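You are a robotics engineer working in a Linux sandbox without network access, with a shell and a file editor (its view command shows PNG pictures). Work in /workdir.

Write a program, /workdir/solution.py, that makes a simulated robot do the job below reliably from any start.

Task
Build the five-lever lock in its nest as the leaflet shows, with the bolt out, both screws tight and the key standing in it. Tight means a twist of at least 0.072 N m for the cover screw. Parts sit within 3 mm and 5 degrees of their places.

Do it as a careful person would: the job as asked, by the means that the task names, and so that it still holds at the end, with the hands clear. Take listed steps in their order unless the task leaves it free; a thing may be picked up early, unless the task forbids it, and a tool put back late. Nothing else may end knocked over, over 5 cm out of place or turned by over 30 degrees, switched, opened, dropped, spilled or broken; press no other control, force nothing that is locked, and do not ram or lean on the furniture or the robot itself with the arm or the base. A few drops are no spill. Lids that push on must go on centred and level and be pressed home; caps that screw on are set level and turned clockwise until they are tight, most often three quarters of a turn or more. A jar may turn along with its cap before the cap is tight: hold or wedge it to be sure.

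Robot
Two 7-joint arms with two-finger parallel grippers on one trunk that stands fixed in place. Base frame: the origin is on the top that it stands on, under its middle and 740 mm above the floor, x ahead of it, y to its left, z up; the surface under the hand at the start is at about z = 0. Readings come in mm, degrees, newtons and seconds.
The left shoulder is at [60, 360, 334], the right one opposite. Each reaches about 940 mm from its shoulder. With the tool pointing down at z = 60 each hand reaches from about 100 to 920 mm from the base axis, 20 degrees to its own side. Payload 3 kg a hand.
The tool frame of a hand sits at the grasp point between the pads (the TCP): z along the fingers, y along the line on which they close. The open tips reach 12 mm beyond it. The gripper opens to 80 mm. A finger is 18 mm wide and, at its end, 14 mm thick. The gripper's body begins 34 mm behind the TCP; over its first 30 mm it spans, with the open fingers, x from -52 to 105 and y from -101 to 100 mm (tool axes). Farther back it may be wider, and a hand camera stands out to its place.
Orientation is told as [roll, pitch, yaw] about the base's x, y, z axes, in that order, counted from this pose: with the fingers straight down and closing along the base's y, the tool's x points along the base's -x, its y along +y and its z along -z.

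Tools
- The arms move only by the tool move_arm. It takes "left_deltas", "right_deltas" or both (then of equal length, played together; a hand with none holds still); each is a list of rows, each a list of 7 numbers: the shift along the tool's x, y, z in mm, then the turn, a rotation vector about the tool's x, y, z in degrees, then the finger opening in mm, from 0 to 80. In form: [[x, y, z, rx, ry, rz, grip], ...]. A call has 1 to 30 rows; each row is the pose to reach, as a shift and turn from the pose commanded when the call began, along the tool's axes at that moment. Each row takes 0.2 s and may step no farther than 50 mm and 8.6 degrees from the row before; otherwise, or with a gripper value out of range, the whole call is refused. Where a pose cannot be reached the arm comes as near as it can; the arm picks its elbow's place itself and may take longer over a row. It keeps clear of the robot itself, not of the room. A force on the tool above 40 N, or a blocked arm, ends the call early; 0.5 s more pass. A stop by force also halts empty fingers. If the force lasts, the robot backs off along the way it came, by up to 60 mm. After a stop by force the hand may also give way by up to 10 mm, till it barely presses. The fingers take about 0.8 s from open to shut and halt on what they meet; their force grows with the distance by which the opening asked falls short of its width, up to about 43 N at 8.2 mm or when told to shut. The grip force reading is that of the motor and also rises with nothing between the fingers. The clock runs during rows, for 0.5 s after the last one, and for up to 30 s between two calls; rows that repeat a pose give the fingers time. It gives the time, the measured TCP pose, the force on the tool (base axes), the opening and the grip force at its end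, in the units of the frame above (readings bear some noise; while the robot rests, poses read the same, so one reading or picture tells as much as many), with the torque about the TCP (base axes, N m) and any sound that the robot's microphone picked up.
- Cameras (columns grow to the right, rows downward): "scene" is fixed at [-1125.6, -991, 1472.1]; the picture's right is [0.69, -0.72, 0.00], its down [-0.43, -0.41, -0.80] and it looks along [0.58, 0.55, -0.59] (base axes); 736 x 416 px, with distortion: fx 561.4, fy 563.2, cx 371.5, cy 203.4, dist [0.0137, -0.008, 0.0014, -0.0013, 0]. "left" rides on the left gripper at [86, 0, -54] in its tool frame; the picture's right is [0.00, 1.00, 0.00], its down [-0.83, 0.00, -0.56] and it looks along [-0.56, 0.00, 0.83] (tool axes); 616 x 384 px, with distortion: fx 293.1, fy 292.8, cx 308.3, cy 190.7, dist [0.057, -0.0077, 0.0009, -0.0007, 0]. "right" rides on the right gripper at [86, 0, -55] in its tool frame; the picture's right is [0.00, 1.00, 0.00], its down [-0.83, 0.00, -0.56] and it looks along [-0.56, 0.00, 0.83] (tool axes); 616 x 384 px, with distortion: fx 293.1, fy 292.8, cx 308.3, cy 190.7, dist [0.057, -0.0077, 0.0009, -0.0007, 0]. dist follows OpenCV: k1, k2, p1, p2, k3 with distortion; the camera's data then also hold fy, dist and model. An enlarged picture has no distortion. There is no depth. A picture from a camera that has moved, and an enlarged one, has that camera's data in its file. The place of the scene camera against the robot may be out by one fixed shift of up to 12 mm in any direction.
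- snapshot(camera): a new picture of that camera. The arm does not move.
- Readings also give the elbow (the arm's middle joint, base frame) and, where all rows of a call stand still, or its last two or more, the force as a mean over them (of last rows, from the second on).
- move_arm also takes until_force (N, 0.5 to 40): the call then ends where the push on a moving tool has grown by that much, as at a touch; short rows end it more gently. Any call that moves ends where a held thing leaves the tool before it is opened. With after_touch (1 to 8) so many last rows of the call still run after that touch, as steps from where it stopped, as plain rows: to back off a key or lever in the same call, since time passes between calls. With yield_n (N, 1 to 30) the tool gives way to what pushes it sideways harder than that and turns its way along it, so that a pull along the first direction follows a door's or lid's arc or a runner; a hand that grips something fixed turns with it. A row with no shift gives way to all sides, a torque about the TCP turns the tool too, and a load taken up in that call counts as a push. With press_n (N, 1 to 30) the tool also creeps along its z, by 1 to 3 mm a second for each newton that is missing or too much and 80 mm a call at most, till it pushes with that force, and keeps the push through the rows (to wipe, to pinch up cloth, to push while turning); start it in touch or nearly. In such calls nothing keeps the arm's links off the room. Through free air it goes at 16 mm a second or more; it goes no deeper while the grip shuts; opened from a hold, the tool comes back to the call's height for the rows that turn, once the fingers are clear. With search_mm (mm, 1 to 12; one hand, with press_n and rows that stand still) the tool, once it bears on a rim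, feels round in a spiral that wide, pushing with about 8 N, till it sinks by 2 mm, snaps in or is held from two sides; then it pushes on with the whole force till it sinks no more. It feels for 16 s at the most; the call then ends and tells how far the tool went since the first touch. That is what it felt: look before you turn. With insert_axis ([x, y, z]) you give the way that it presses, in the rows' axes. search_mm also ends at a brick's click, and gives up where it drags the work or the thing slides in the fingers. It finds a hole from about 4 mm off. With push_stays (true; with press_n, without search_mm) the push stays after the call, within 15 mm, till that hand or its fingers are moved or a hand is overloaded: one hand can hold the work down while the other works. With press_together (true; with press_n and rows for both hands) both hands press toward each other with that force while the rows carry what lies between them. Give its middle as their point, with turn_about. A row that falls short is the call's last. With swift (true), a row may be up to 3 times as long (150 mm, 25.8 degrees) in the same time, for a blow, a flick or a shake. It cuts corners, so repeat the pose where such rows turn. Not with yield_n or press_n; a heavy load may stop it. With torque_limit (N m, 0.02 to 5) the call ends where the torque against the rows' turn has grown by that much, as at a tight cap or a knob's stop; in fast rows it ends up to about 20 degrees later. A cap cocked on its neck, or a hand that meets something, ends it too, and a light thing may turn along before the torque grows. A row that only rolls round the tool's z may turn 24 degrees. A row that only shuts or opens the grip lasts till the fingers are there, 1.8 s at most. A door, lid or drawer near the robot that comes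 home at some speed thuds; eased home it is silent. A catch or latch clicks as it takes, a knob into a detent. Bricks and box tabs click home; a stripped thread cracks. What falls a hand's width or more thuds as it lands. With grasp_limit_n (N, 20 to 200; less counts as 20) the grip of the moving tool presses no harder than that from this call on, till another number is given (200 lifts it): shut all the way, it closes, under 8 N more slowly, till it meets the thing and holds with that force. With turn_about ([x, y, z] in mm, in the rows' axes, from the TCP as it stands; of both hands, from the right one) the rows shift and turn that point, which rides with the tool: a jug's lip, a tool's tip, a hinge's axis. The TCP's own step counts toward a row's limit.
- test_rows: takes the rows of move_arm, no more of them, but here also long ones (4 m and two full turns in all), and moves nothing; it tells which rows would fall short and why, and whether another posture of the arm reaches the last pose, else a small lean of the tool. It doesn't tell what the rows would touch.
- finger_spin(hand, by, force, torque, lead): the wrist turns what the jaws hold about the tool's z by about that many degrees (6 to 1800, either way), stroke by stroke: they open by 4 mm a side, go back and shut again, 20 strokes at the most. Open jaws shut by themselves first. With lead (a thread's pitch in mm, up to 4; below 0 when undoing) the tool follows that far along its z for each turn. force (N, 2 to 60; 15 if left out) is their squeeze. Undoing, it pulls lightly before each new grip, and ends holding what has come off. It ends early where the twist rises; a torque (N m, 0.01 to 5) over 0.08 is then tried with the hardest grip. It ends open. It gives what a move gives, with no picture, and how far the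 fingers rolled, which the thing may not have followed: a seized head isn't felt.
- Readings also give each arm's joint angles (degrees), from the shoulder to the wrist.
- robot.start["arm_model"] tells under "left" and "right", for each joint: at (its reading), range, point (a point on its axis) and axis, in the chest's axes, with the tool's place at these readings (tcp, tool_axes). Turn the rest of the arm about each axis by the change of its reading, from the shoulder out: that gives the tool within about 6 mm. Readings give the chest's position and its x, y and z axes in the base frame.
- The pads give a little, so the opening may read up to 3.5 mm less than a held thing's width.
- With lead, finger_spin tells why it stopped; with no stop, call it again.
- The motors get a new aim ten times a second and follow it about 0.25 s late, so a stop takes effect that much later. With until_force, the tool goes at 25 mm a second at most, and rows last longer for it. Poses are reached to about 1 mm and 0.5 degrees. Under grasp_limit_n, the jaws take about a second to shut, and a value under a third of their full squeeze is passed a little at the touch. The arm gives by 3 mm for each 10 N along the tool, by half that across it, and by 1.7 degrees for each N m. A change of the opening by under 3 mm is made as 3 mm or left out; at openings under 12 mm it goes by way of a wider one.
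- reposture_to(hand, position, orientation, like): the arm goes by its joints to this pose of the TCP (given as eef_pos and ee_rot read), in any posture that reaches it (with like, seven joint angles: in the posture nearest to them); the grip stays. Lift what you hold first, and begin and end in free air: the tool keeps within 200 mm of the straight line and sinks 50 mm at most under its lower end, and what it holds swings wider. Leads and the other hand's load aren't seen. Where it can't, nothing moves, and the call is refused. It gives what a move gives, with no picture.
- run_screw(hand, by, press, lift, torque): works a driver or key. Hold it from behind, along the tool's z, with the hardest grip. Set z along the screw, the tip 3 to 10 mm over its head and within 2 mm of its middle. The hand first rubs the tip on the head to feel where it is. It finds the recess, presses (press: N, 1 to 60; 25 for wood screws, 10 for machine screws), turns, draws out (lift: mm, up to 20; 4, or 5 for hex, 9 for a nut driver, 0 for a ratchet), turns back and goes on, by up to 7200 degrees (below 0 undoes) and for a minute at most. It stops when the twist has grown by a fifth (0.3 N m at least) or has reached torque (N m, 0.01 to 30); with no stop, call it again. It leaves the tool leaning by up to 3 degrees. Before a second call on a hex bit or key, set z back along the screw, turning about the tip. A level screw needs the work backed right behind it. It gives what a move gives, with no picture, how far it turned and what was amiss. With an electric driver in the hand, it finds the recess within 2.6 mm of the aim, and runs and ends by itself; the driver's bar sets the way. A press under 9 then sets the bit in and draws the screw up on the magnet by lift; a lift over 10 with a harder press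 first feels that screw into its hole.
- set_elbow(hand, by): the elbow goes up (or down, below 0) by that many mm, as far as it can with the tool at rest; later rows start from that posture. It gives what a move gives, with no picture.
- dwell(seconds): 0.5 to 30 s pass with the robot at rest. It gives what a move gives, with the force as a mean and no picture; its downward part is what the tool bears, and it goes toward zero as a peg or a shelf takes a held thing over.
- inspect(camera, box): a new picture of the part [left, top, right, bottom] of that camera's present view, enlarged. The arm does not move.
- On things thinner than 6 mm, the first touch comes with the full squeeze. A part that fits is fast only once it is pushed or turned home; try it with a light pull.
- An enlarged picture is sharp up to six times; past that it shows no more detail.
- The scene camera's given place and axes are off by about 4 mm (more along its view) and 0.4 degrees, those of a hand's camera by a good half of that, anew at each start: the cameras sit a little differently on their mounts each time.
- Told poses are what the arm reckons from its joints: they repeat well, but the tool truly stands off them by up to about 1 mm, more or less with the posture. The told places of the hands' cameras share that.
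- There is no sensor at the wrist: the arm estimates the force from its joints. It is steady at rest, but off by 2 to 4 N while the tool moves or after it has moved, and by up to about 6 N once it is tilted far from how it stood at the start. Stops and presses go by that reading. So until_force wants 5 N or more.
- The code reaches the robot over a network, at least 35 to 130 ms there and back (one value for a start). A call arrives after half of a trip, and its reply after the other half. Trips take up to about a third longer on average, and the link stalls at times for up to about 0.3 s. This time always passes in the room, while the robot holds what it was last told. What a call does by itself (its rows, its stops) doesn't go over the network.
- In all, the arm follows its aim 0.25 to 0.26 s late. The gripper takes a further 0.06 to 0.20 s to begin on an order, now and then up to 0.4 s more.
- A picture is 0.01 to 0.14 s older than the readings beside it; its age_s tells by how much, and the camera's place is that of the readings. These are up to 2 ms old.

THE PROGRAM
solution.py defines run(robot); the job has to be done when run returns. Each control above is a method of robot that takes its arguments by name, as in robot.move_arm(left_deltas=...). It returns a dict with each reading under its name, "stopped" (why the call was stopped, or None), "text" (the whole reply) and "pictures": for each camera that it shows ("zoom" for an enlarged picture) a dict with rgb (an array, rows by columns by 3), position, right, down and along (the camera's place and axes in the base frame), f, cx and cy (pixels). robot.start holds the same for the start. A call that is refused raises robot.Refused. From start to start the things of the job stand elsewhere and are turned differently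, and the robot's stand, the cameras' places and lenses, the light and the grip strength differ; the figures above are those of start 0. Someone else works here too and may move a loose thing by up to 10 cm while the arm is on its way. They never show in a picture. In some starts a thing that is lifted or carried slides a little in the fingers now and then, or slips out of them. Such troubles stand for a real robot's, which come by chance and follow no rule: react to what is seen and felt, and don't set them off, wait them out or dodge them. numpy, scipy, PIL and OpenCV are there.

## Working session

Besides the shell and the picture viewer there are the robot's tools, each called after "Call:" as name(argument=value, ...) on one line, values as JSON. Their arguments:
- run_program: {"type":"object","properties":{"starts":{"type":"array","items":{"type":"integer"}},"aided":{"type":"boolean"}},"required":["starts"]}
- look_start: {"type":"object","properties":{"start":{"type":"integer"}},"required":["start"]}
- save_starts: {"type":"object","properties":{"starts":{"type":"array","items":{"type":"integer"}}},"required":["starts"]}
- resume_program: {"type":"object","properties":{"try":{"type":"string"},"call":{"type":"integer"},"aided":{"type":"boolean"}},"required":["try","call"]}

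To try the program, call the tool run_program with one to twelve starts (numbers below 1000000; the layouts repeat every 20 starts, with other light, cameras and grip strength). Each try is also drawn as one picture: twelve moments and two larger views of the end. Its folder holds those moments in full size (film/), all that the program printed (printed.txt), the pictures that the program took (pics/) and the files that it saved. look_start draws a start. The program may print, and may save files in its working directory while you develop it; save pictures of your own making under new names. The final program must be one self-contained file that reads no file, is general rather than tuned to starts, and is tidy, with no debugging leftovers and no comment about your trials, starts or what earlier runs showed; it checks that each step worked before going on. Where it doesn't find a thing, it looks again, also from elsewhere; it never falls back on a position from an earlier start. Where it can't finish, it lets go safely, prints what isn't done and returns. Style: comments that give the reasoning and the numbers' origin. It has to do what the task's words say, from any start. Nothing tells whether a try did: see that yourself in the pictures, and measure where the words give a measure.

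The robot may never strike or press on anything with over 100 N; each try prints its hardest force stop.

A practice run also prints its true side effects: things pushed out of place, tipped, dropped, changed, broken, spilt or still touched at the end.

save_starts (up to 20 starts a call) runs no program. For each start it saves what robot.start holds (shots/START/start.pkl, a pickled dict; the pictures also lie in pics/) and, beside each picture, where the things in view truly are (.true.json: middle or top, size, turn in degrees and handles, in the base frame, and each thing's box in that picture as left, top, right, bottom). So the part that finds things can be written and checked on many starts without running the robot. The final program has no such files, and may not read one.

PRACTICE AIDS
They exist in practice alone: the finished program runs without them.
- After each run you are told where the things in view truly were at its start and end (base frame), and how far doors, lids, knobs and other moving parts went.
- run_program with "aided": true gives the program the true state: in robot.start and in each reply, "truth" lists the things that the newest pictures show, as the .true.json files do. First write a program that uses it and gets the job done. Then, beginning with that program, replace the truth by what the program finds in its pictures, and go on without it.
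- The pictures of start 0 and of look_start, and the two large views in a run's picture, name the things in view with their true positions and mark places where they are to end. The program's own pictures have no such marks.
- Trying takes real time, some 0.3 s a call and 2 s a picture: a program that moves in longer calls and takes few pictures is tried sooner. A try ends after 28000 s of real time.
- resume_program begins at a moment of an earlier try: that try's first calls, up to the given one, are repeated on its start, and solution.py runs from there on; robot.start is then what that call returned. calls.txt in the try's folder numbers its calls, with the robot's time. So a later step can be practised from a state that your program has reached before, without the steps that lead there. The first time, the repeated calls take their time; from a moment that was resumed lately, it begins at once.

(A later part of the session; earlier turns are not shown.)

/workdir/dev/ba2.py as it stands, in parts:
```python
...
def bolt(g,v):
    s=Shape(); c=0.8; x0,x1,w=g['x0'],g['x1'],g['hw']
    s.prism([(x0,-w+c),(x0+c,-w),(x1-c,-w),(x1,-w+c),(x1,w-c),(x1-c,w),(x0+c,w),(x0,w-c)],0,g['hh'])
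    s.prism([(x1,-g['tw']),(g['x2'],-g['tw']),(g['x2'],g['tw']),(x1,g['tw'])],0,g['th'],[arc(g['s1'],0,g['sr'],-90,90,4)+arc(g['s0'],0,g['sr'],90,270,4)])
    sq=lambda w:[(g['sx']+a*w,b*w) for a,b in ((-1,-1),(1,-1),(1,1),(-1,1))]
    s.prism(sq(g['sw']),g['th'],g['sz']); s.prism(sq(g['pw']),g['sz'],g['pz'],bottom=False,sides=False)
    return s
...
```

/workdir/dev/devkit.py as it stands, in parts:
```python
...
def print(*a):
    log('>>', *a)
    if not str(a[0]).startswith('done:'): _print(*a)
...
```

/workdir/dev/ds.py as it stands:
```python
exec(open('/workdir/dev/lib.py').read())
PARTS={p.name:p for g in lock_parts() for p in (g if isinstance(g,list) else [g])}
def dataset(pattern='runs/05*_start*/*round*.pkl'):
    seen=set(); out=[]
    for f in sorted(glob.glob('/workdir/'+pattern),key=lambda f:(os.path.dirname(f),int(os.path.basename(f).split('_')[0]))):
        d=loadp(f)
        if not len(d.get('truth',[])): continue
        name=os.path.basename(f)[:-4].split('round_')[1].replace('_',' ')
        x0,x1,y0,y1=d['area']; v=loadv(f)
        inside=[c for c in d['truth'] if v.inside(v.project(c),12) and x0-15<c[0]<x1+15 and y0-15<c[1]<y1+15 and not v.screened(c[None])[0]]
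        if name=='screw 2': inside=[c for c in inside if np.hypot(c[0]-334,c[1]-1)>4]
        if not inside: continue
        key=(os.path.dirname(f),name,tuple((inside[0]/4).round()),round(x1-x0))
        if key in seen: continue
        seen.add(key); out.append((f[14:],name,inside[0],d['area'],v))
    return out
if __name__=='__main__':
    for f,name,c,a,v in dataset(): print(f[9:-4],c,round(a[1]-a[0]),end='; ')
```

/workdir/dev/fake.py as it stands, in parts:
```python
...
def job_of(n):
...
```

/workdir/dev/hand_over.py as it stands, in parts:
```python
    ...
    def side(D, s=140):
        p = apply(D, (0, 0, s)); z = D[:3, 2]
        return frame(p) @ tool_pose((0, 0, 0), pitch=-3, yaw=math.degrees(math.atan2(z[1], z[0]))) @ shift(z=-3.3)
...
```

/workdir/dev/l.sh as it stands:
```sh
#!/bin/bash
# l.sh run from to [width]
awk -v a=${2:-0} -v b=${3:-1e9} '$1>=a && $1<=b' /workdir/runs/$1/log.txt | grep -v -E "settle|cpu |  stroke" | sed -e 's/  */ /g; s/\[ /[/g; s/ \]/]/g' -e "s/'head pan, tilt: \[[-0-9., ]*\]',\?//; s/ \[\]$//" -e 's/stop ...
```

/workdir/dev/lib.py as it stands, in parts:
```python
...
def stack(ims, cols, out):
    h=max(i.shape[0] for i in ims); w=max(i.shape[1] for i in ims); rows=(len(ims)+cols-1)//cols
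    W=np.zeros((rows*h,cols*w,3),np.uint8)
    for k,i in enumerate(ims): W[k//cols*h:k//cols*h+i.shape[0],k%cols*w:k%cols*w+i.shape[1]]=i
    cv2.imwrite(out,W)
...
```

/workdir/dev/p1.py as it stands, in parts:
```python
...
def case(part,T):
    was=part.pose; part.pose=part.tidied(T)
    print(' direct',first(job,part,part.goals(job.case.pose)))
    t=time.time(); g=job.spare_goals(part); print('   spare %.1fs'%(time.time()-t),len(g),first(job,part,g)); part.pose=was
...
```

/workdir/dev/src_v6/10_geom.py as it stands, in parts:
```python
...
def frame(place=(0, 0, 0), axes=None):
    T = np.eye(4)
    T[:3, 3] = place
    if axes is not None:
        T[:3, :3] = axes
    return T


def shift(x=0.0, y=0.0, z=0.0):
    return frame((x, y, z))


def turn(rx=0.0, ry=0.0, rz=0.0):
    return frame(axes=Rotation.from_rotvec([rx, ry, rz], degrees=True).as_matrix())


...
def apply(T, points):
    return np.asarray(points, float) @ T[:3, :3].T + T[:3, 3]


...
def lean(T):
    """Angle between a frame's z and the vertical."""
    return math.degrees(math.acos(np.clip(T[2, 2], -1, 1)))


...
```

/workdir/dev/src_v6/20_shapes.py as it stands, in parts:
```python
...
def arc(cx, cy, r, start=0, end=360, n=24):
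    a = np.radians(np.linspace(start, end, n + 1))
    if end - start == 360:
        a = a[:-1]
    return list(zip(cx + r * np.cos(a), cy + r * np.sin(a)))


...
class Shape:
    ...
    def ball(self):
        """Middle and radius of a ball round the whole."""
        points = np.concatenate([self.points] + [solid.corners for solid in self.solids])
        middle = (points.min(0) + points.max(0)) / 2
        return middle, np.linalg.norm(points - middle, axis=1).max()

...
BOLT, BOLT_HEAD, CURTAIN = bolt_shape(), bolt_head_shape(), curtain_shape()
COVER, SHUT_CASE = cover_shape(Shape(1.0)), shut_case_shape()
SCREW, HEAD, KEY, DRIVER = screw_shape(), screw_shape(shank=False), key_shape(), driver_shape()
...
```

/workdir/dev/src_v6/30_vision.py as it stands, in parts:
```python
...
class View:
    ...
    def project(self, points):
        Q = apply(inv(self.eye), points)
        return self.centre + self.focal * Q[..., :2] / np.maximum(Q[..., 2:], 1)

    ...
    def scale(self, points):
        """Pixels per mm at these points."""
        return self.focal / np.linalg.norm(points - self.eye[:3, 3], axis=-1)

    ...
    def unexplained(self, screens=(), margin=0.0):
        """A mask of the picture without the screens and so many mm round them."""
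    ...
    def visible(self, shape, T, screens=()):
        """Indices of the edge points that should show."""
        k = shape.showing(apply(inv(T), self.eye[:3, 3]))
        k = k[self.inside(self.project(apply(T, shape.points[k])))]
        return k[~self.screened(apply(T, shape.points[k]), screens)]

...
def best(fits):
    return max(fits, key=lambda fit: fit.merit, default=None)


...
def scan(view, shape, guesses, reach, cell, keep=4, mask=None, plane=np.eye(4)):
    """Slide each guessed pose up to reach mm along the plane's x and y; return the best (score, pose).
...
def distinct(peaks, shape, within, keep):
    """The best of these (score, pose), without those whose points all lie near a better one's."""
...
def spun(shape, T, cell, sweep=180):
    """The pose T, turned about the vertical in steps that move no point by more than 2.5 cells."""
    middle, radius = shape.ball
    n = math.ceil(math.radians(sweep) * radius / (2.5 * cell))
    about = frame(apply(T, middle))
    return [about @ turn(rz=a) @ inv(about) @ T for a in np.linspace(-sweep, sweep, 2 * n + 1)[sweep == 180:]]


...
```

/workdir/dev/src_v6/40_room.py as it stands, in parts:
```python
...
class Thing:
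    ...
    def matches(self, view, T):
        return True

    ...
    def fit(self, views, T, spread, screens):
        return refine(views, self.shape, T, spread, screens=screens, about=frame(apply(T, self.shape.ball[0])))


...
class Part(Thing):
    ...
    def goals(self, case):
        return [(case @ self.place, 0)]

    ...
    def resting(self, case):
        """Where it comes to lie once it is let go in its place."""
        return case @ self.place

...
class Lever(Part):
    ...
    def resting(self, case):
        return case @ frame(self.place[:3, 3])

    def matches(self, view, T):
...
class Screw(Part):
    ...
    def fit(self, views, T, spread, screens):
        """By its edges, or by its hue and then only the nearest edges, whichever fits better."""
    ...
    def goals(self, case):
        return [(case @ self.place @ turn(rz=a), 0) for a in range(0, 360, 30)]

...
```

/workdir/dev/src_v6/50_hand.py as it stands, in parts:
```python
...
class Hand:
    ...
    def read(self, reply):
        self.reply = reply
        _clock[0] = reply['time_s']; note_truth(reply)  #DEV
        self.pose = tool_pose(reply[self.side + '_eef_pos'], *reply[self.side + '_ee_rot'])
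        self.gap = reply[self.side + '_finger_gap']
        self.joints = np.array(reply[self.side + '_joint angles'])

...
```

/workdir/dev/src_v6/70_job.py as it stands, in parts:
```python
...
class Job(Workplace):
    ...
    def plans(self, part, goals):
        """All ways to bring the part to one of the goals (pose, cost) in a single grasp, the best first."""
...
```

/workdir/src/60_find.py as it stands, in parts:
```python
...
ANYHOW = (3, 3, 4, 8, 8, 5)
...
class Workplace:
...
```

View /tmp/m.png

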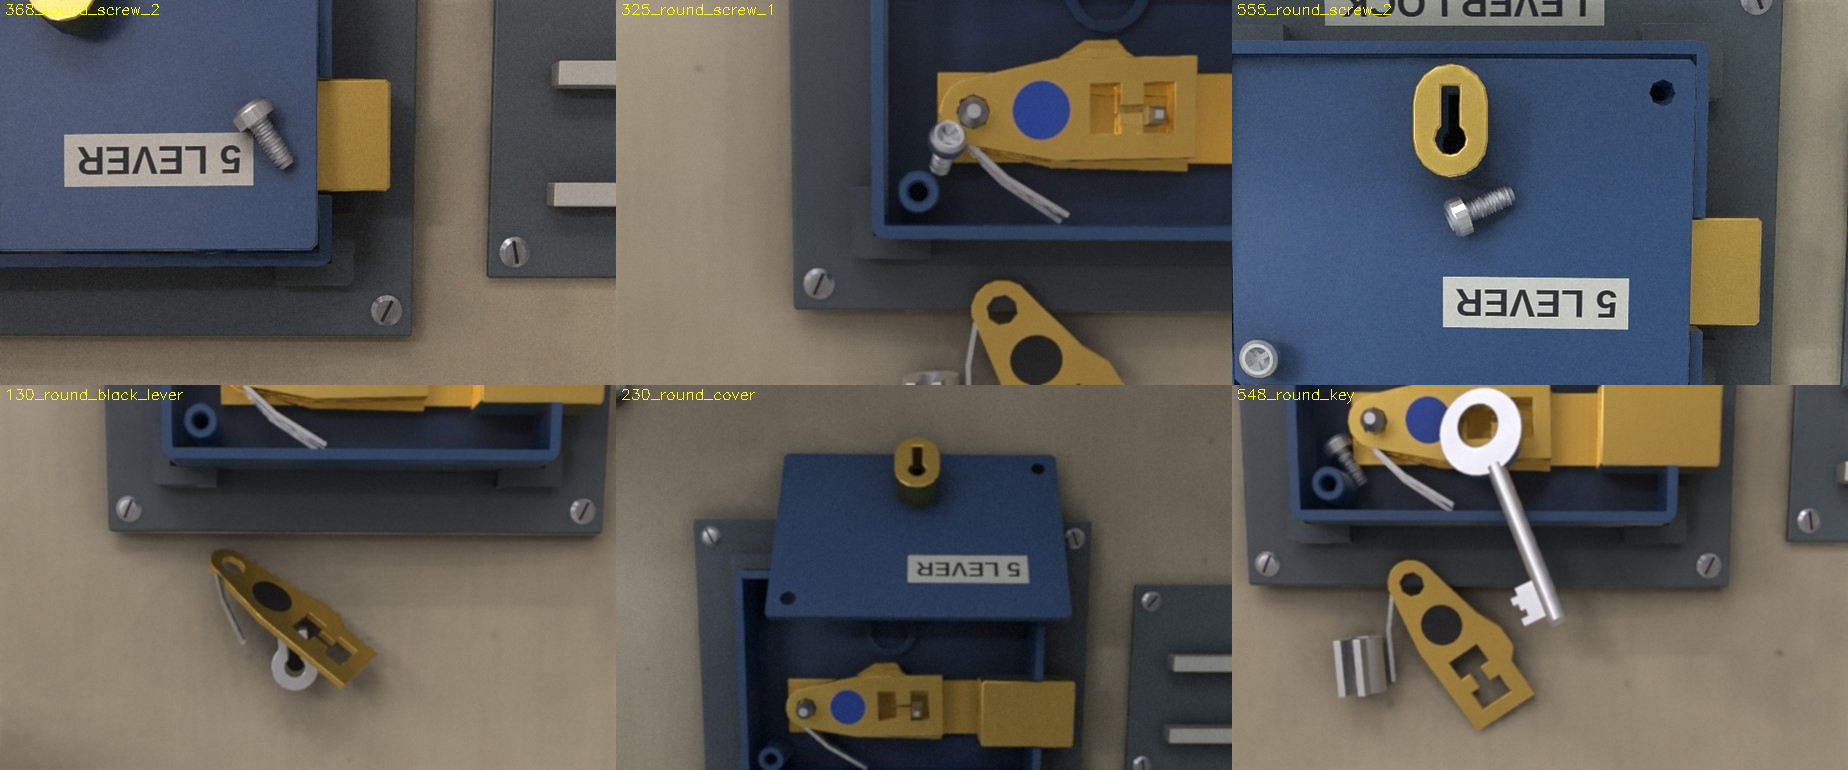

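```bash
cd /workdir; cat > dev/f1.py <<'E'
exec(open('dev/ds.py').read().split("if __name__")[0])
def bare(view, screens, margin=1.0):
    mask = view.unexplained()
    for shape, T in screens:
        k = view.visible(shape, T, [s for s in screens if s[0] is not shape])
        width = max(1, round(2 * margin * view.scale(T[:3, 3])))
        ends = [view.project(apply(T, shape.points[k] + a * shape.step * shape.along[k])) for a in (-0.5, 0.5)]
        cv2.polylines(mask, np.stack(ends, 1).astype(np.int32), False, 0, width)
        for P in shape.fixings:
            cv2.circle(mask, view.project(apply(T, P)).astype(int).tolist(), round(6 * view.scale(apply(T, P))), 0, -1)
    return mask
def attitudes(part, lo, hi, spacing=15):
    n = round(41253 / spacing ** 2)
    z = np.linspace(-1, 1, n); a = 2.39996 * np.arange(n)
    ups = np.c_[np.sqrt(1 - z * z) * np.cos(a), np.sqrt(1 - z * z) * np.sin(a), z]
    tilt = np.degrees(np.arccos(np.clip(ups @ np.array([r[2, :3] for r in part.rests]).T, -1, 1))).min(1)
    return [frame(axes=Rotation.align_vectors([Z], [u])[0].as_matrix()) for u in ups[(tilt > lo) & (tilt < hi)]]
def variants(part, eye, T):
    return Workplace.variants(types.SimpleNamespace(screws=[p for p in PARTS.values() if isinstance(p,Screw)]), types.SimpleNamespace(pose=eye,mount=np.eye(4)), part, T)
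def near(view, thing, guesses, reach, spread, sweep, screens, keep=6):
    shape=thing.shape
    cell = max(thing.cell / 2.5, 1 / view.scale(guesses[0][:3, 3]))
    starts = guesses[:1]
    for group in filter(None, (guesses[:2], guesses[2:])):
        peaks = scan(view, shape, [U for T in group for U in spun(shape, T, cell, sweep)], reach, cell, keep)
        starts += [T for score, T in peaks if score > 0.7 * peaks[0][0]]
    fits = [thing.fit([view], T, spread, screens) for T in starts]
    return best(fit for fit in fits if thing.matches(view, fit.pose))
def err(view,part,T,c):
    m=apply(T,part.shape.ball[0]); return np.linalg.norm(view.project(m)-view.project(c))/view.scale(c)
def peaks_of(view,part,area,rests,cell,mask,keep=6,z=(15,)):
    x0,x1,y0,y1=area; shape=part.shape; out=[]
    n=math.ceil((x1-x0)/min(220*cell,320)); d=(x1-x0)/n
    for i,j,h in itertools.product(range(n),range(n),z):
        c=np.array([x0+(i+.5)*d,y0+(j+.5)*d,h])
        out+=scan(view,shape,[U for R in rests for U in spun(shape,frame(c)@frame(axes=R[:3,:3])@frame(-shape.ball[0]),cell)],d/2+5,cell,keep,mask)
    return distinct(out,shape,4*cell,keep)
if __name__=='__main__':
  for f,name,c,a,v in dataset():
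    if a[1]-a[0]<50 or not any(w in f for w in sys.argv[1:]): continue
    part=PARTS[name]; t=time.time(); mask=bare(v,v.scr); line=f[9:-4].replace('round_','').replace('start','')+' %d'%(a[1]-a[0])
    rests=part.rests[:1] if 'screw' in name else part.rests
    cell=max(part.cell,1/v.scale(c))
    for tag,R,cl,z in (('flat',rests,cell,(6,30)),('tilt',attitudes(part,18,65 if 'lever' in name else 40),1.5*cell,(18,))):
        if tag=='tilt' and 'screw' in name: break
        pk=peaks_of(v,part,a,R,cl,mask,6,z); e=[err(v,part,T,c) for s,T in pk]
        k=next((i for i,x in enumerate(e) if x<7),None)
        line+=' | %s %s %s t%.0f'%(tag,k,' '.join('%.2f'%s+'*'*bool(x<7) for (s,T),x in list(zip(pk,e))[:3]),time.time()-t)
        if k==0 and pk[0][0]>0.42: break
    print(line,flush=True)
E
export OPENBLAS_NUM_THREADS=1; (python3 dev/f1.py screw bolt cover > /tmp/a.txt 2>&1 &) ; timeout 500 python3 dev/f1.py lever curtain key > /tmp/b.txt 2>&1; cat /tmp/a.txt /tmp/b.txt
```

```text
137/010_bolt 90 | flat 0 0.51* 0.44* 0.41 t0
137/016_bolt 90 | flat 0 0.57* 0.51* 0.43 t0
137/034_bolt 90 | flat 0 0.56* 0.48* 0.39* t0
137/044_bolt 90 | flat 1 0.27 0.26* 0.26 t0 | tilt 5 0.27 0.26 0.25 t2
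137/217_cover 90 | flat 0 0.37* 0.36* 0.32* t0 | tilt 0 0.36* 0.35 0.34 t1
137/222_cover 250 | flat 0 0.39* 0.38* 0.32* t0 | tilt 0 0.37* 0.35 0.33* t2
137/230_cover 90 | flat 0 0.29* 0.28* 0.27* t0 | tilt 0 0.26* 0.26* 0.26* t1
137/235_cover 250 | flat 0 0.30* 0.29* 0.27* t0 | tilt 0 0.33* 0.30* 0.29* t2
137/244_cover 280 | flat 0 0.39* 0.36* 0.29* t0 | tilt 0 0.38* 0.37* 0.36* t2
137/303_screw_1 90 | flat None 0.35 0.33 0.32 t0
137/316_screw_1 90 | flat 3 0.40 0.38 0.37 t0
137/325_screw_1 90 | flat None 0.34 0.32 0.32 t0
137/328_screw_1 280 | flat None 0.43 0.40 0.40 t1
137/377_screw_2 90 | flat 0 0.30* 0.25* 0.25* t0
137/453_screw_2 249 | flat 0 0.30* 0.30* 0.28* t1
138/010_bolt 90 | flat None 0.27 0.24 0.24 t1 | tilt 3 0.32 0.27 0.26 t4
138/015_bolt 250 | flat 0 0.57* 0.39* 0.39* t1
138/028_bolt 250 | flat 0 0.55* 0.49* 0.39* t1
138/180_cover 90 | flat 0 0.40* 0.39* 0.38* t0 | tilt 0 0.40* 0.37* 0.37 t1
138/185_cover 89 | flat 0 0.43* 0.42* 0.35* t0
138/196_screw_1 250 | flat 0 0.31* 0.30* 0.28* t1
138/213_cover 90 | flat None 0.20 0.17 0.16 t0 | tilt None 0.19 0.19 0.18 t1
138/226_cover 90 | flat None 0.18 0.18 0.16 t0 | tilt None 0.21 0.21 0.20 t1
138/324_screw_1 90 | flat 0 0.32* 0.31* 0.29* t0
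138/332_screw_1 90 | flat 0 0.28* 0.28* 0.26* t0
138/336_screw_1 90 | flat 5 0.21 0.16 0.15 t0
138/345_screw_1 90 | flat 0 0.30* 0.29* 0.26* t0
138/360_screw_2 90 | flat 0 0.24* 0.24* 0.23* t0
138/368_screw_2 90 | flat 0 0.33* 0.31* 0.30* t0
138/369_screw_2 250 | flat 5 0.32 0.31 0.26 t1
138/372_screw_2 280 | flat 1 0.38 0.37* 0.37 t1
138/410_screw_2 90 | flat 0 0.30* 0.30* 0.25* t0
138/411_screw_2 250 | flat 3 0.31 0.31 0.29 t1
138/459_screw_2 90 | flat 0 0.32* 0.29* 0.27* t0
138/460_screw_2 250 | flat 4 0.32 0.30 0.30 t1
138/461_screw_2 280 | flat None 0.38 0.37 0.36 t1
138/504_screw_2 90 | flat 0 0.34* 0.34* 0.24* t0
138/505_screw_2 250 | flat 0 0.35* 0.35 0.34* t1
138/508_screw_2 280 | flat 0 0.44* 0.36 0.36 t1
138/523_screw_2 90 | flat 0 0.35* 0.34* 0.23* t0
138/524_screw_2 250 | flat 0 0.32* 0.31 0.31* t1
138/527_screw_2 280 | flat 0 0.41* 0.38 0.37 t1
138/543_screw_2 90 | flat None 0.31 0.30 0.30 t0
138/555_screw_2 90 | flat None 0.43 0.43 0.42 t0
138/566_screw_2 280 | flat None 0.37 0.35 0.35 t1
137/055_red_lever 90 | flat 0 0.59* 0.46* 0.37* t0
137/069_green_lever 90 | flat 0 0.39* 0.38* 0.22 t0 | tilt 4 0.34 0.32 0.30 t3
137/073_green_lever 90 | flat 0 0.41* 0.39* 0.28* t0 | tilt 0 0.30* 0.30* 0.30 t5
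137/077_green_lever 90 | flat 0 0.42* 0.40* 0.29* t0
137/081_green_lever 90 | flat 0 0.40* 0.35* 0.25* t0 | tilt 0 0.34* 0.33* 0.31* t6
137/085_green_lever 90 | flat 0 0.38* 0.36* 0.28 t0 | tilt 2 0.34 0.32 0.32* t6
137/091_green_lever 90 | flat 0 0.37* 0.34* 0.26* t0 | tilt 2 0.31 0.31 0.28* t3
137/095_green_lever 90 | flat 0 0.48* 0.43* 0.33* t0
137/107_white_lever 90 | flat 0 0.54* 0.42* 0.40 t0
137/118_blue_lever 90 | flat 0 0.33* 0.30* 0.28 t0 | tilt 1 0.26 0.26* 0.24* t3
137/130_black_lever 90 | flat 1 0.24 0.24* 0.22 t0 | tilt 5 0.36 0.34 0.34 t3
137/135_black_lever 250 | flat None 0.24 0.24 0.23 t0 | tilt None 0.41 0.40 0.39 t6
137/142_black_lever 280 | flat 0 0.28* 0.27 0.26 t1 | tilt None 0.46 0.45 0.44 t11
137/191_curtain 90 | flat 0 0.55* 0.51* 0.40* t1
137/199_curtain 90 | flat None 0.40 0.39 0.39 t1 | tilt None 0.43 0.43 0.41 t3
137/472_key 90 | flat None 0.30 0.30 0.29 t0 | tilt None 0.26 0.25 0.25 t3
137/480_key 280 | flat None 0.30 0.28 0.25 t2 | tilt None 0.30 0.29 0.27 t7
137/539_key 90 | flat 0 0.65* 0.56* 0.54* t1
137/548_key 90 | flat 0 0.43* 0.42* 0.41* t1
137/551_key 90 | flat 0 0.49* 0.43* 0.40* t1
137/554_key 90 | flat 0 0.55* 0.48* 0.47* t1
137/557_key 90 | flat 0 0.60* 0.51* 0.51* t1
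137/560_key 90 | flat 0 0.60* 0.54* 0.53* t1
137/563_key 90 | flat 0 0.62* 0.55* 0.55* t1
137/569_key 90 | flat 0 0.61* 0.55* 0.52* t1
138/042_red_lever 90 | flat 0 0.29* 0.26* 0.22* t0 | tilt 1 0.36 0.36* 0.34 t3
138/053_green_lever 90 | flat 0 0.45* 0.36* 0.29* t0
138/064_white_lever 90 | flat 0 0.50* 0.41* 0.39 t0
138/069_white_lever 90 | flat 0 0.65* 0.53* 0.47 t0
138/085_blue_lever 90 | flat 0 0.48* 0.39* 0.36* t0
138/090_blue_lever 90 | flat 0 0.56* 0.45* 0.43 t0
138/098_blue_lever 90 | flat 0 0.63* 0.50* 0.47 t0
138/101_blue_lever 90 | flat 0 0.57* 0.50* 0.40* t0
138/112_black_lever 90 | flat 0 0.43* 0.38* 0.31* t0
138/117_black_lever 90 | flat 0 0.57* 0.46* 0.43* t0
138/125_black_lever 90 | flat 0 0.53* 0.44* 0.39 t0
138/128_black_lever 90 | flat 0 0.60* 0.47* 0.46 t0
138/132_black_lever 90 | flat 0 0.62* 0.45* 0.43* t0
138/135_black_lever 90 | flat 0 0.63* 0.52* 0.47* t0
138/148_curtain 90 | flat 0 0.57* 0.56* 0.50* t0
138/165_curtain 90 | flat 0 0.29* 0.29* 0.28* t0 | tilt 0 0.25* 0.25* 0.23* t2
138/664_key 90 | flat 0 0.61* 0.51* 0.49* t0
138/667_key 280 | flat 0 0.49* 0.46* 0.45* t2
```

```bash
cd /workdir; cat > dev/f2.py <<'E'
exec(open('dev/f1.py').read().split("if __name__")[0].replace("exec(open('dev/ds.py').read().split(\"","#") if False else '')
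src=open('dev/f1.py').read(); exec(src[:src.rindex("if __name__=='__main__':")])
def spread_out(peaks,shape,each=2):
    out=[]
    for s,T in peaks:
        m=apply(T,shape.ball[0])[:2]
        if sum(np.linalg.norm(m-apply(U,shape.ball[0])[:2])<0.4*shape.ball[1]+3 for _,U in out)<each: out.append((s,T))
    return out
def variants2(part,eye,T,rings):
    middle = apply(T, part.shape.ball[0]); ray = middle - eye[:3, 3]
    if isinstance(part,Screw):
        poses = [frame(middle) @ turn(ry=a) @ frame(-SCREW.ball[0]) for a in (77, 0, 20, 38, 56, 100, 180)]
    else:
        tilts = [(0, 0)] + [(a * x, a * y) for a,n in rings for x, y in arc(0, 0, 1, n=n)]
        poses = [frame(middle) @ turn(*tilt) @ frame(-middle) @ T for tilt in tilts]
    return [shift(*(ray * (z - apply(U, part.shape.points)[:, 2].min()) / ray[2])) @ U for U in poses for z in (4, 26)]
def novelty(v,fit,mask,part):
    k=v.visible(part.shape,fit.pose); px=v.project(apply(fit.pose,part.shape.points[k])).round().astype(int)
    return mask[px[:,1],px[:,0]].mean() if len(k) else 0
for f,name,c,a,v in dataset():
    if a[1]-a[0]<50 or not any(w in f for w in sys.argv[1:]): continue
    if a[1]-a[0]>100 and 'screw' in name: continue
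    part=PARTS[name]; t=time.time(); mask=bare(v,v.scr); line=f[9:-4].replace('round_','').replace('start','')+' %d'%(a[1]-a[0])
    rests=part.rests[:1] if 'screw' in name else part.rests
    cell=max(part.cell,1/v.scale(c)); fits=[]
    pk=spread_out(peaks_of(v,part,a,rests,cell,mask,30,(6,30)),part.shape,1 if 'screw' in name else 2)[:10 if 'screw' in name else 6]
    for s,T in pk:
        fit=near(v,part,variants2(part,v.eye,T,((14,6),(30,8),(46,12))),7,ANYHOW,180 if 'screw' in name else 12,[],4)
        if fit: fits.append(fit)
        if fit and fit.quality>0.8: break
    fits.sort(key=lambda x:-x.merit)
    ok=fits and err(v,part,fits[0].pose,c)<7
    print('  ' if ok else 'XX',line,' '.join('%.2f/%.2f/n%.1f/l%d'%(x.quality,x.merit,novelty(v,x,mask,part),lean(x.pose))+'*'*bool(err(v,part,x.pose,c)<7) for x in fits[:4]),'t%.0f'%(time.time()-t),flush=True)
E
export OPENBLAS_NUM_THREADS=1; (python3 dev/f2.py screw bolt cover > /tmp/a.txt 2>&1 &) ; timeout 500 python3 dev/f2.py lever curtain key > /tmp/b.txt 2>&1; sleep 20; cat /tmp/a.txt /tmp/b.txt | grep -v -E "^   .* 0\.[89][0-9]/[0-9.]*/n[0-9.]*/l[0-9]*\* t"
```

```text
   137/044_bolt 90 0.93/1.85/n0.9/l1* 0.49/0.98/n0.8/l87 t3
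   137/217_cover 90 0.67/1.35/n0.9/l17* 0.65/1.31/n0.9/l16* 0.28/0.56/n0.9/l29 0.26/0.53/n0.8/l12 t6
   137/222_cover 250 0.78/1.57/n0.9/l19* 0.75/1.50/n0.9/l17* 0.44/0.88/n0.6/l12 0.39/0.79/n0.6/l28 t5
   137/230_cover 90 0.54/1.09/n0.9/l31* 0.51/1.02/n0.9/l30* 0.39/0.77/n0.8/l0 0.34/0.68/n0.8/l44 t5
   137/235_cover 250 0.59/1.18/n0.9/l30* 0.59/1.17/n0.9/l31* 0.40/0.81/n0.6/l44 0.40/0.80/n0.8/l46 t7
   137/303_screw_1 90 0.66/4.43/n1.0/l77* 0.66/4.43/n1.0/l78* 0.54/3.57/n1.0/l37 0.49/3.26/n0.8/l21 t20
   137/316_screw_1 90 0.64/4.50/n1.0/l78* 0.45/3.02/n1.0/l19 0.44/2.82/n1.0/l95 0.42/2.79/n1.0/l100 t14
XX 137/325_screw_1 90 0.81/4.88/n1.0/l177 0.52/3.41/n1.0/l0* 0.47/3.07/n1.0/l85 t6
   137/377_screw_2 90 0.64/4.41/n1.0/l79* 0.64/4.37/n1.0/l79* t4
XX 138/010_bolt 90 0.74/1.48/n0.2/l89 0.45/0.89/n1.0/l95 0.40/0.81/n1.0/l12 0.35/0.71/n0.8/l96 t7
   138/180_cover 90 0.78/1.55/n0.9/l18* 0.77/1.54/n0.9/l18* 0.34/0.68/n0.8/l45 0.31/0.62/n0.9/l1 t4
   138/185_cover 89 0.83/1.65/n0.9/l8* 0.77/1.54/n0.9/l7* t2
XX 138/213_cover 90 0.44/0.88/n0.3/l29 0.40/0.80/n0.4/l30 0.39/0.77/n0.5/l45 0.32/0.65/n0.6/l1 t7
   138/226_cover 90 0.51/1.03/n0.3/l12* 0.37/0.75/n0.6/l2 0.36/0.73/n0.5/l32 0.29/0.58/n0.6/l2 t7
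   138/324_screw_1 90 0.71/4.64/n1.0/l78* 0.70/4.59/n1.0/l78* 0.57/3.68/n0.0/l5 0.51/3.48/n0.5/l99 t14
   137/130_black_lever 90 0.52/1.03/n0.9/l46* 0.48/0.96/n0.9/l46* 0.39/0.77/n0.9/l132 0.36/0.73/n0.9/l132 t6
XX 137/135_black_lever 250 0.47/0.94/n1.0/l130 0.47/0.94/n0.9/l147 0.46/0.93/n1.0/l130 0.40/0.81/n0.9/l133 t5
XX 137/142_black_lever 280 0.59/1.17/n0.9/l146 0.57/1.13/n1.0/l130 0.56/1.12/n0.9/l132 0.56/1.11/n0.9/l51* t5
   137/191_curtain 90 0.73/1.45/n1.0/l1* 0.72/1.44/n1.0/l1* 0.42/0.83/n1.0/l13 0.41/0.82/n1.0/l0 t3
XX 137/199_curtain 90 0.64/1.28/n0.9/l89 0.62/1.24/n1.0/l89 0.57/1.15/n0.9/l3 0.43/0.86/n1.0/l82 t2
XX 137/472_key 90 0.41/0.83/n0.6/l31 0.41/0.82/n1.0/l1 0.39/0.78/n1.0/l1 0.37/0.75/n0.6/l30 t7
XX 137/480_key 280 0.61/1.23/n1.0/l14 0.61/1.23/n1.0/l14 0.39/0.78/n0.8/l98 0.38/0.76/n0.8/l111 t8
   137/539_key 90 0.73/1.45/n1.0/l87* 0.72/1.44/n1.0/l87* 0.39/0.77/n1.0/l89 t4
   137/551_key 90 0.78/1.57/n0.9/l90* 0.77/1.54/n0.9/l92* 0.60/1.20/n0.9/l15 0.53/1.06/n0.9/l12 t8
   138/085_blue_lever 90 1.00/1.99/n0.9/l0* t1
   138/090_blue_lever 90 1.00/1.99/n1.0/l3* t1
   138/101_blue_lever 90 1.00/1.99/n1.0/l1* t1
   138/132_black_lever 90 1.00/1.99/n1.0/l0* t1
   138/148_curtain 90 1.00/2.00/n0.9/l0* t1
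   138/664_key 90 0.78/1.55/n1.0/l87* 0.73/1.45/n1.0/l88* 0.52/1.05/n1.0/l29 0.43/0.86/n1.0/l13 t8
   138/667_key 280 0.68/1.36/n1.0/l84* 0.61/1.22/n1.0/l87* 0.42/0.85/n1.0/l91 0.42/0.84/n1.0/l92 t7
```

```bash
cd /workdir; tail -12 /tmp/a.txt | cut -c1-140; t=$(grep "539_round" runs/051_start137/log.txt | awk '{print $1}'); dev/l.sh 051_start137 $t 1e9 150 | grep -E "stereo|>>|plan|drag " | head -30
cat > dev/p9.py <<'E'
exec(open('dev/fake.py').read())
job=job_of(4); job.case.shape=SHUT_CASE; job.bolt.shape=BOLT_HEAD; job.bolt.pose=job.bolt.resting(job.case.pose)
for p in (*job.levers,job.curtain,job.cover): p.pose=None
k=job.key
for x,y in ((290,-200),(290,-90)):
 for rest in k.rests[1:]:
  out=[]
  for yaw in range(0,360,45):
    k.pose=shift(x,y)@turn(rz=yaw)@shift(*-apply(rest,KEY.ball[0])[:2])@rest
    p=next(job.plans(k,k.goals(job.case.pose)),None)
    out.append('%d:'%yaw+('-' if p is None else '%s%d/%.0f'%(p[0].hand.side[0],p[0].pitch,p[0].cost)))
  print(x,y,*out)
E
export OPENBLAS_NUM_THREADS=1; python3 dev/p9.py
```

```text
   138/015_bolt 250 0.91/1.83/n1.0/l0* t2
   138/028_bolt 250 0.90/1.80/n1.0/l0* t2
   138/180_cover 90 0.78/1.55/n0.9/l18* 0.77/1.54/n0.9/l18* 0.34/0.68/n0.8/l45 0.31/0.62/n0.9/l1 t4
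   138/185_cover 89 0.83/1.65/n0.9/l8* 0.77/1.54/n0.9/l7* t2
XX 138/213_cover 90 0.44/0.88/n0.3/l29 0.40/0.80/n0.4/l30 0.39/0.77/n0.5/l45 0.32/0.65/n0.6/l1 t7
   138/226_cover 90 0.51/1.03/n0.3/l12* 0.37/0.75/n0.6/l2 0.36/0.73/n0.5/l32 0.29/0.58/n0.6/l2 t7
   138/324_screw_1 90 0.71/4.64/n1.0/l78* 0.70/4.59/n1.0/l78* 0.57/3.68/n0.0/l5 0.51/3.48/n0.5/l99 t14
   138/332_screw_1 90 0.70/4.51/n0.9/l78* 0.69/4.49/n0.9/l78* 0.48/3.21/n0.1/l19 0.48/3.17/n0.1/l20 t18
   138/336_screw_1 90 0.99/5.91/n1.0/l179* 0.56/3.83/n1.0/l37* 0.37/2.58/n0.5/l77 0.30/1.95/n0.8/l75 t9
   138/345_screw_1 90 0.67/4.45/n1.0/l77* 0.66/4.42/n1.0/l77* 0.66/4.42/n1.0/l77* t6
   138/360_screw_2 90 0.71/4.67/n1.0/l77* 0.70/4.65/n1.0/l76* 0.64/4.20/n0.0/l8 0.46/2.11/n1.0/l79 t8
   138/368_screw_2 90 0.73/4.58/n1.0/l93* 0.72/4.55/n1.0/l92* 0.73/4.51/n1.0/l82* 0.40/2.70/n0.6/l77 t14
2721.1 541_key_stereo q 0.84 [302.23 -155.54 2. 73.46 66.05 -73.56] flat
2721.1 plan key left hold (0, 0, 63.1) pitch 30 yaw -96 -> -90 lean 60 cost 5.0 room 1.7 2.3 
2743.2 >> the key needs another grasp
2747.4 plan key left hold (0, 0, 63.1) pitch 40 yaw -121 -> -120 lean 56 cost 6.0 room 0.7 8.4 
2747.4 plan key left hold (0, 0, 63.1) pitch 46 yaw -121 -> -115 lean 51 cost 6.1 room 0.7 8.6 
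2747.4 plan key left hold (0, 0, 63.1) pitch 0 yaw -124 -> 152 lean 1 cost 8.8 room 0.7 2.2 [378.05 -240. 3. -127.28 0. 127.28]
2776.9 544_key_stereo q 0.83 [300.91 -154.19 2.55 75.21 63.81 -70.83] TILTED (flat 0.76)
2796.4 plan key left hold (0, 0, 63.1) pitch 40 yaw -180 -> -90 lean 50 cost 3.9 room 1.7 18.7 
2803.4 547_key_stereo q 0.80 [379.03 -239.28 2.5 -127.11 0.36 127.36] flat
2817.5 >> practice drop of the key
2830.0 550_key_stereo q 0.70 [374.93 -29.84 43.19 30.61 -99.92 7.6] TILTED (flat 0.37)
2830.0 drag key left [54. 0. 0.] from [341.39 -43.48 48.89] yaw 0 lean 0
2880.7 553_key_stereo q 0.85 [399.52 -10.91 1.96 46.53 -69.51 44.68] TILTED (flat 0.48)
2880.7 drag key left [46.77 27. 0.] from [381.46 -44.12 22.87] yaw 0 lean 0
2926.6 556_key_stereo q 0.80 [409.85 -6.49 3.18 44.57 -74.03 46.8] TILTED (flat 0.70)
2926.6 drag key left [27. 46.77 0.] from [390.81 -39.54 22.53] yaw 0 lean 0
2973.7 559_key_stereo q 0.90 [418.07 8.14 2.56 45.48 -75.51 46.67] TILTED (flat 0.78)
2973.7 drag key left [0. 54. 0.] from [399.05 -25.14 20.8] yaw 0 lean 0
3020.4 562_key_stereo q 0.84 [420.1 12.82 2.08 43.84 -81.88 43.99] flat
3020.4 drag key left [27. -46.77 0.] from [399.03 -18.72 17.61] yaw 0 lean 0
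3067.3 565_key_stereo q 0.89 [446.16 -30.85 2.9 38.34 -84.86 48.78] TILTED (flat 0.80)
3067.3 drag key left [-27. 46.77 0.] from [424.37 -61.99 18.18] yaw 0 lean 0
3114.7 568_key_stereo q 0.86 [419.63 15.13 2.69 43.15 -82.16 42.99] flat
3114.7 drag key left [46.77 -27. 0.] from [397.98 -16.11 17.79] yaw 0 lean 0
3162.0 571_key_stereo q 0.88 [461.61 -9.94 2.44 42.83 -82.41 42.56] flat
3162.0 plan key left hold (0, 0, 63.1) pitch 10 yaw -125 -> 150 lean 10 cost 8.1 room 1.7 2.2 [372.95 -259.03 3. -23.51 -87.75 -23.51]
3195.9 >> the key needs another grasp
3199.2 >> GAVE UP could not put in the key
3199.2 >> done: put in the key
290 -200 0:l40/5 45:r40/7 90:r40/7 135:l40/5 180:l40/5 225:l30/8 270:- 315:r-30/5
290 -200 0:l-30/6 45:l-30/10 90:- 135:r30/4 180:r40/3 225:r40/3 270:r40/3 315:r40/4
290 -90 0:l40/5 45:- 90:- 135:- 180:l40/5 225:l40/5 270:l40/5 315:l40/5
290 -90 0:r40/4 45:l40/7 90:l40/7 135:r40/4 180:r40/3 225:- 270:- 315:-
```

```bash
cd /workdir; t=$(grep "069_round" runs/051_start138/log.txt | awk '{print $1}'); t2=$(grep "===== put in curtain" runs/051_start138/log.txt | awk '{print $1}'); dev/l.sh 051_start138 $t $t2 175 | grep -E "stereo|>>|plan|drag |grip" | sed 's/ lever//; s/_lever//; s/hold //; s/ q \[.*//; s/ cost.*room/ room/; s/ miss.*gap/ gap/' | cut -c1-140
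```

```text
 353.7 071_white_stereo q 0.95 [210.25 97.22 2.65 11.51 -11.36 -116.81] TILTED (flat 0.67)
 353.7 plan white right (-47, 0, 1) pitch 20 yaw 57 -> 91 lean 23 room 0.8 0.9 
 361.6 073_white_stereo q 0.98 [210.91 96.81 2.2 10.15 -9.71 -116.85] TILTED (flat 0.80)
 369.1 grip short 2.9 off [0.76 -1.06 -2.68] right [230. 138.6 19.9] gap 0.0 31.1
 369.1 >> the fingers did not shut on the white
 378.6 076_white_stereo q 0.93 [211.25 96.42 2.29 10.05 -10.31 -115.4] TILTED (flat 0.81)
 378.6 plan white right (-47, 0, 1) pitch 20 yaw 60 -> 91 lean 23 room 0.5 0.9 
 386.2 078_white_stereo q 0.95 [211.77 95.87 2.66 9.45 -9.37 -115.43] TILTED (flat 0.79)
 392.8 grip short 2.4 off [1.01 -0.56 -2.16] right [229.4 137.9 19.5] gap 22.7 43.6
 409.8 >> done: put in the white
 409.8 plan blue right (-47, 0, 1) pitch 20 yaw 179 -> 91 lean 20 room 6.1 0.9 
 417.6 084_blue_stereo q 0.97 [334.97 356.17 13.38 0.09 -0.39 -1.04] flat
 423.7 grip short 0.0 off [0.03 0.07 -0.13] right [289.2 356.9 26.2] gap 22.7 43.5
 430.4 >> practice drop of the blue
 442.6 087_blue_stereo q 0.99 [366.53 144.64 3.82 0.18 -0.03 -7.77] flat
 442.6 plan blue right (-23, 0, 1) pitch 30 yaw 82 -> 0 lean 30 room 3.0 2.7 [393.32 -143. 0. -0. -0. -90.]
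 464.5 089_blue_stereo q 0.97 [367.47 144.21 4.45 0.13 -0.17 -7.92] flat
 471.3 grip short 0.3 off [0.35 -0.42 -0.46] right [344.9 145.9 20.1] gap 0.0 23.1
 471.3 >> the fingers did not shut on the blue
 481.4 092_blue_stereo q 0.95 [402.79 137.69 2.25 0.07 0.36 -7.94] flat
 481.4 plan blue right (-23, 0, 1) pitch 30 yaw 82 -> 0 lean 30 room 0.6 2.7 [393.32 -143. 0. -0. -0. -90.]
 501.0 >> the blue needs another grasp
 504.4 plan blue left (-23, 0, 1) pitch 30 yaw -99 -> 180 lean 28 room 0.8 2.4 [393.32 -143. 0. -0. -0. -90.]
 535.1 >> the blue is not where it was
 546.7 097_blue_stereo q 0.98 [402.12 137.2 2.33 0.04 0.42 -7.91] flat
 546.7 drag blue left [27. 46.77 0.] from [382.07 145.26 16.48] yaw 0 lean 0
 591.9 100_blue_stereo q 0.99 [403.55 137.3 0.76 0.05 0.02 -8.49] flat
 591.9 drag blue left [54. 0. 0.] from [383.58 145.37 13.96] yaw 0 lean 0
 637.9 103_blue_stereo q 0.98 [445.07 134.73 0.94 0.09 -0.13 -9.75] flat
 637.9 plan blue left (-47, 0, 1) pitch 20 yaw -10 -> -89 lean 20 room 2.2 1.1 
 643.4 105_blue_stereo q 0.92 [444.74 135.01 1.59 0.02 -0.16 -9.92] flat
 649.9 grip short 1.9 off [0.72 0.17 -1.72] left [398.1 143.4 15.1] gap 22.7 43.2
 665.3 >> done: put in the blue
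 665.3 plan black left (-47, 0, 1) pitch 30 yaw 3 -> -89 lean 30 room 5.7 1.1 
 672.9 111_black_stereo q 0.97 [332.87 299.7 13.34 0.19 -0.24 2.92] flat
 678.0 grip short 0.8 off [-0.44 0.43 -1.18] left [286.2 297.7 27.5] gap 22.7 43.3
 686.5 >> practice drop of the black
 696.2 114_black_stereo q 0.99 [369.86 115.68 10.38 -6.38 -3.97 -39.56] TILTED (flat 0.86)
 696.2 plan black left (-23, 0, 1) pitch 20 yaw 49 -> 0 lean 15 room 0.4 2.5 [395.09 -143. 0. -0. -0. -90.]
 722.0 116_black_stereo q 0.91 [369.37 115.1 11.48 -8.57 -3.31 -39.62] TILTED (flat 0.61)
 728.8 grip short 1.4 off [0.13 -0.61 -1.49] left [350.6 129.6 23.1] gap 19.3 0.1
 728.8 >> the fingers did not shut on the black
 738.1 119_black_stereo q 0.86 [395.96 96.45 1.87 -7.09 10.75 -36.26] TILTED (flat 0.64)
 738.1 drag black left [0. 54. 0.] from [380.26 112.55 18.37] yaw 0 lean 0
 781.3 122_black_stereo q 0.96 [395.92 96.52 2.57 -2.59 10.76 -36.77] TILTED (flat 0.69)
 781.3 plan black left (-23, 0, 1) pitch 20 yaw -131 -> 180 lean 26 room 0.5 1.9 [395.09 -143. 0. -0. -0. -90.]
 805.1 124_black_stereo q 0.95 [397.15 96.21 2.19 -3.73 11.47 -36.69] TILTED (flat 0.64)
 813.4 grip short 3.3 off [0.89 -0.42 -3.74] left [381.5 109.3 22.2] gap 0.0 33.6
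 813.4 >> the fingers did not shut on the black
 825.4 127_black_stereo q 0.98 [395.43 87.36 2.39 -3.93 10.52 -44.9] TILTED (flat 0.74)
 825.4 drag black left [27. -46.77 0.] from [382.25 105.53 19.1] yaw 0 lean 0
 871.5 130_black_stereo q 0.98 [404.58 72.54 3.37 -3.49 9.52 -46.06] TILTED (flat 0.65)
 871.5 plan black right (-23, 0, 1) pitch 20 yaw 46 -> 0 lean 13 room 0.9 2.6 [395.09 -143. 0. -0. -0. -90.]
 897.5 >> the black needs another grasp
 901.6 drag black right [31.18 -18. 0.] from [393.54 90.98 18.05] yaw 0 lean 0
 948.3 134_black_stereo q 0.99 [411.12 70.19 0.31 -0.04 0.01 -48.4] flat
 948.3 drag black right [27. 46.77 0.] from [399.3 89.22 13.79] yaw 0 lean 0
 994.0 137_black_stereo q 0.99 [435.92 113.5 0.17 0.04 -0.13 -48.05] flat
 994.0 plan black right (-47, 0, 1) pitch 20 yaw 132 -> 91 lean 20 room 1.1 0.9 
1003.6 139_black_stereo q 0.97 [437.29 113.49 0.34 -0.02 -0.04 -48.1] flat
1003.6 >> the black needs another grasp
1007.1 plan black right (-47, 0, 1) pitch 30 yaw 132 -> 91 lean 30 room 0.4 1.0 
1011.0 141_black_stereo q 0.95 [437.11 113.74 0.59 -0.02 0.02 -48.09] flat
1017.3 grip short 1.8 off [0.68 -0.02 -1.83] right [405.9 148.6 15.4] gap 22.7 42.9
1030.8 >> done: put in the black
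1030.8 plan curtain right (0, 0, 12.5) pitch 20 yaw 73 -> 0 lean 20 room 7.7 5.2 
```

```bash
cd /workdir; f() { dev/l.sh $1 $2 $3 175 | grep -E "stereo|>>|plan|drag |grip" | sed 's/ lever//; s/_lever//; s/hold //; s/ q \[.*//; s/ cost.*room/ room/; s/ miss.*gap/ gap/; s/ off \[.*gap/ gap/' | cut -c1-130; }; f 051_start137 40 553 | grep -v "^ *[0-9.]* 0[0-9][0-9]_bolt_stereo.*xx" | head -42; echo; f 051_start138 1031 1330 | head -24
```

```text
 40.6 plan bolt right (-39.35, 0, 12) pitch 20 yaw 68 -> -180 lean 20 room 8.0 8.0 
 61.6 009_bolt_stereo q 0.81 [97.49 -93.95 0.29 -0.35 0.25 158.48] flat
 67.7 grip short -0.6 gap 35.8 30.7
 76.0 >> practice drop of the bolt
 88.7 012_bolt_stereo q 0.82 [383.19 -26.03 15.7 52.28 -90.62 -90.21] flat
 88.7 >> no hand can grasp the bolt
 123.8 015_bolt_stereo q 0.82 [383.42 -25.34 17.56 52.39 -90.5 -89.93] flat
 123.8 plan bolt right (-39.35, 0, 12) pitch 40 yaw 151 -> 54 lean 53 room 3.0 0.4 
 123.8 plan bolt right (-39.35, 0, 12) pitch 40 yaw 151 -> 54 lean 53 room 3.0 0.4 
 123.8 plan bolt right (-39.35, 0, 12) pitch 40 yaw 151 -> 54 lean 53 room 3.0 0.4 
 123.8 plan bolt left (-39.35, 0, 12) pitch 40 yaw 151 -> 54 lean 53 room 3.0 0.4 
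 167.9 plan bolt left (-39.35, 0, 12) pitch 40 yaw 151 -> 54 lean 53 room 3.0 0.4 
 167.9 plan bolt left (-39.35, 0, 12) pitch 40 yaw 151 -> 54 lean 53 room 3.0 0.4 
 167.9 drag bolt left [27. 46.77 0.] from [380.59 -24.42 40.56] yaw 0 lean 0
 221.1 018_bolt_stereo q 0.93 [394.71 -4.2 11.87 53.52 -89.83 -90.06] flat
 221.1 plan bolt left (-39.35, 0, 12) pitch -30 yaw -29 -> -87 lean 62 room 2.2 2.8 [312.88 58.34 21.32 -28.69 7.69 147.6]
 259.8 020_bolt_stereo q 0.82 [395.57 -4.68 12.71 53.97 -90.17 -89.63] flat
 264.9 >> the fingers met something above the bolt
 277.5 023_bolt_stereo q 0.92 [395.06 -4.36 12.47 53.68 -89.68 -89.61] flat
 277.5 plan bolt left (-39.35, 0, 12) pitch -30 yaw -28 -> -87 lean 63 room 2.2 2.7 [312.88 58.34 21.32 -28.69 7.69 147.6]
 315.7 025_bolt_stereo q 0.81 [395.94 -4.71 12.38 54.1 -89.78 -89.38] flat
 321.7 >> the fingers met something above the bolt
 334.3 028_bolt_stereo q 0.89 [395.46 -4.13 12.79 53.81 -89.45 -89.38] flat
 334.3 plan bolt right (-39.35, 0, 12) pitch -30 yaw -28 -> 123 lean 62 room 2.2 5.7 [306.67 60. 21.32 0. 22. 0.]
 334.3 plan bolt left (-39.35, 0, 12) pitch -30 yaw -28 -> -87 lean 62 room 2.2 2.7 [312.88 58.34 21.32 -28.69 7.69 147.6]
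 370.9 030_bolt_stereo q 0.82 [396. -4.44 12.78 54.6 -89.56 -88.95] flat
 376.2 >> the fingers met something above the bolt
 389.4 033_bolt_stereo q 0.86 [396.03 -4.29 12.77 54.68 -88.94 -88.81] flat
 389.4 drag bolt left [54. 0. 0.] from [393.51 -2.69 35.88] yaw 0 lean 0
 436.1 036_bolt_stereo q 0.90 [403.1 -3.06 -1.13 -0.07 -0.17 -117.85] flat
 436.1 plan bolt left (-39.35, 0, 12) pitch 20 yaw 152 -> -180 lean 20 room 7.7 8.0 
 448.6 038_bolt_stereo q 0.86 [404.29 -1.85 -0.07 0.59 -0.13 -117.9] flat
 454.5 grip short 0.3 gap 35.8 30.8
 455.7 >> the bolt slipped out of the fingers
 471.0 041_bolt_stereo q 0.93 [403.62 -2.03 -1.38 -0.33 -0.29 -118.93] flat
 471.0 plan bolt right (-39.35, 0, 12) pitch 20 yaw 151 -> -180 lean 20 room 7.6 8.0 
 495.3 043_bolt_stereo q 0.85 [405.23 -2.34 -0.23 0.39 0.15 -119.05] flat
 503.0 grip short 0.1 gap 35.8 30.8
 509.0 >> practice drop of the bolt
 524.4 046_bolt_stereo q 0.93 [339.61 -126.72 32.64 0. 0.41 -89.12] flat
 524.4 plan bolt right (-39.35, 0, 12) pitch 20 yaw 1 -> 0 lean 20 room 7.8 8.0 
 529.8 048_bolt_stereo q 0.86 [339.76 -126.37 33. 0.15 0.16 -89.03] flat

1035.0 147_curtain_stereo q 0.96 [284.49 -65.62 0.7 0.01 -0.19 -18.47] flat
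1041.0 grip short -0.2 gap 13.7 42.6
1049.2 >> practice drop of the curtain
1057.1 150_curtain_stereo q 0.98 [275.98 -26.54 8.4 0.05 -0.03 -88.59] flat
1057.1 plan curtain left (0, -1.95, 12.5) pitch 20 yaw -89 -> -90 lean 20 room 3.6 8.0 [401.95 -120. 0. -0. -0. -90.]
1080.2 152_curtain_stereo q 0.98 [276. -27.27 8.2 0.02 0.04 -88.5] flat
1086.3 grip short -0.4 gap 18.3 43.1
1097.3 plan curtain left (0, 0, 12.5) pitch 20 yaw 180 -> 180 lean 20 room 8.0 5.0 
1103.7 155_curtain_stereo q 0.98 [402.59 -120.48 1.43 -0.08 -0.1 -90.6] flat
1109.6 grip short -0.3 gap 13.7 42.7
1116.7 >> practice drop of the curtain
1130.9 158_curtain_stereo q 0.63 [334.32 102.19 25.41 89.99 -0.08 -0.09] flat
1136.8 162_curtain_stereo q 0.96 [416.42 101.55 0.78 -0.14 -0. 91.3] flat
1136.8 plan curtain left (0, 0, 12.5) pitch 20 yaw 1 -> 180 lean 20 room 7.9 5.0 
1141.3 164_curtain_stereo q 0.97 [416.35 101.47 0.64 -0.1 -0. 91.19] flat
1147.2 grip short -0.1 gap 13.4 42.5
1166.2 >> practice drop of the curtain
1181.5 167_curtain_stereo q 0.73 [345.81 93.1 18.68 129.81 -0.55 -124.06] TILTED (flat 0.52)
1187.1 170_curtain_stereo q 0.61 [322.45 75.17 12.66 -107.12 -10.59 132.46] TILTED (flat 0.49)
1187.1 >> no hand can grasp the curtain
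1225.5 174_curtain_stereo q 0.81 [347.12 91.4 17.08 129.07 -11.93 -114.41] TILTED (flat 0.63)
1231.6 177_curtain_stereo q 0.41 [326.52 71.02 38.94 -119.49 -16.91 119.86] flat
1231.6 >> not found even with help
1235.0 >> GAVE UP could not put in the curtain
```

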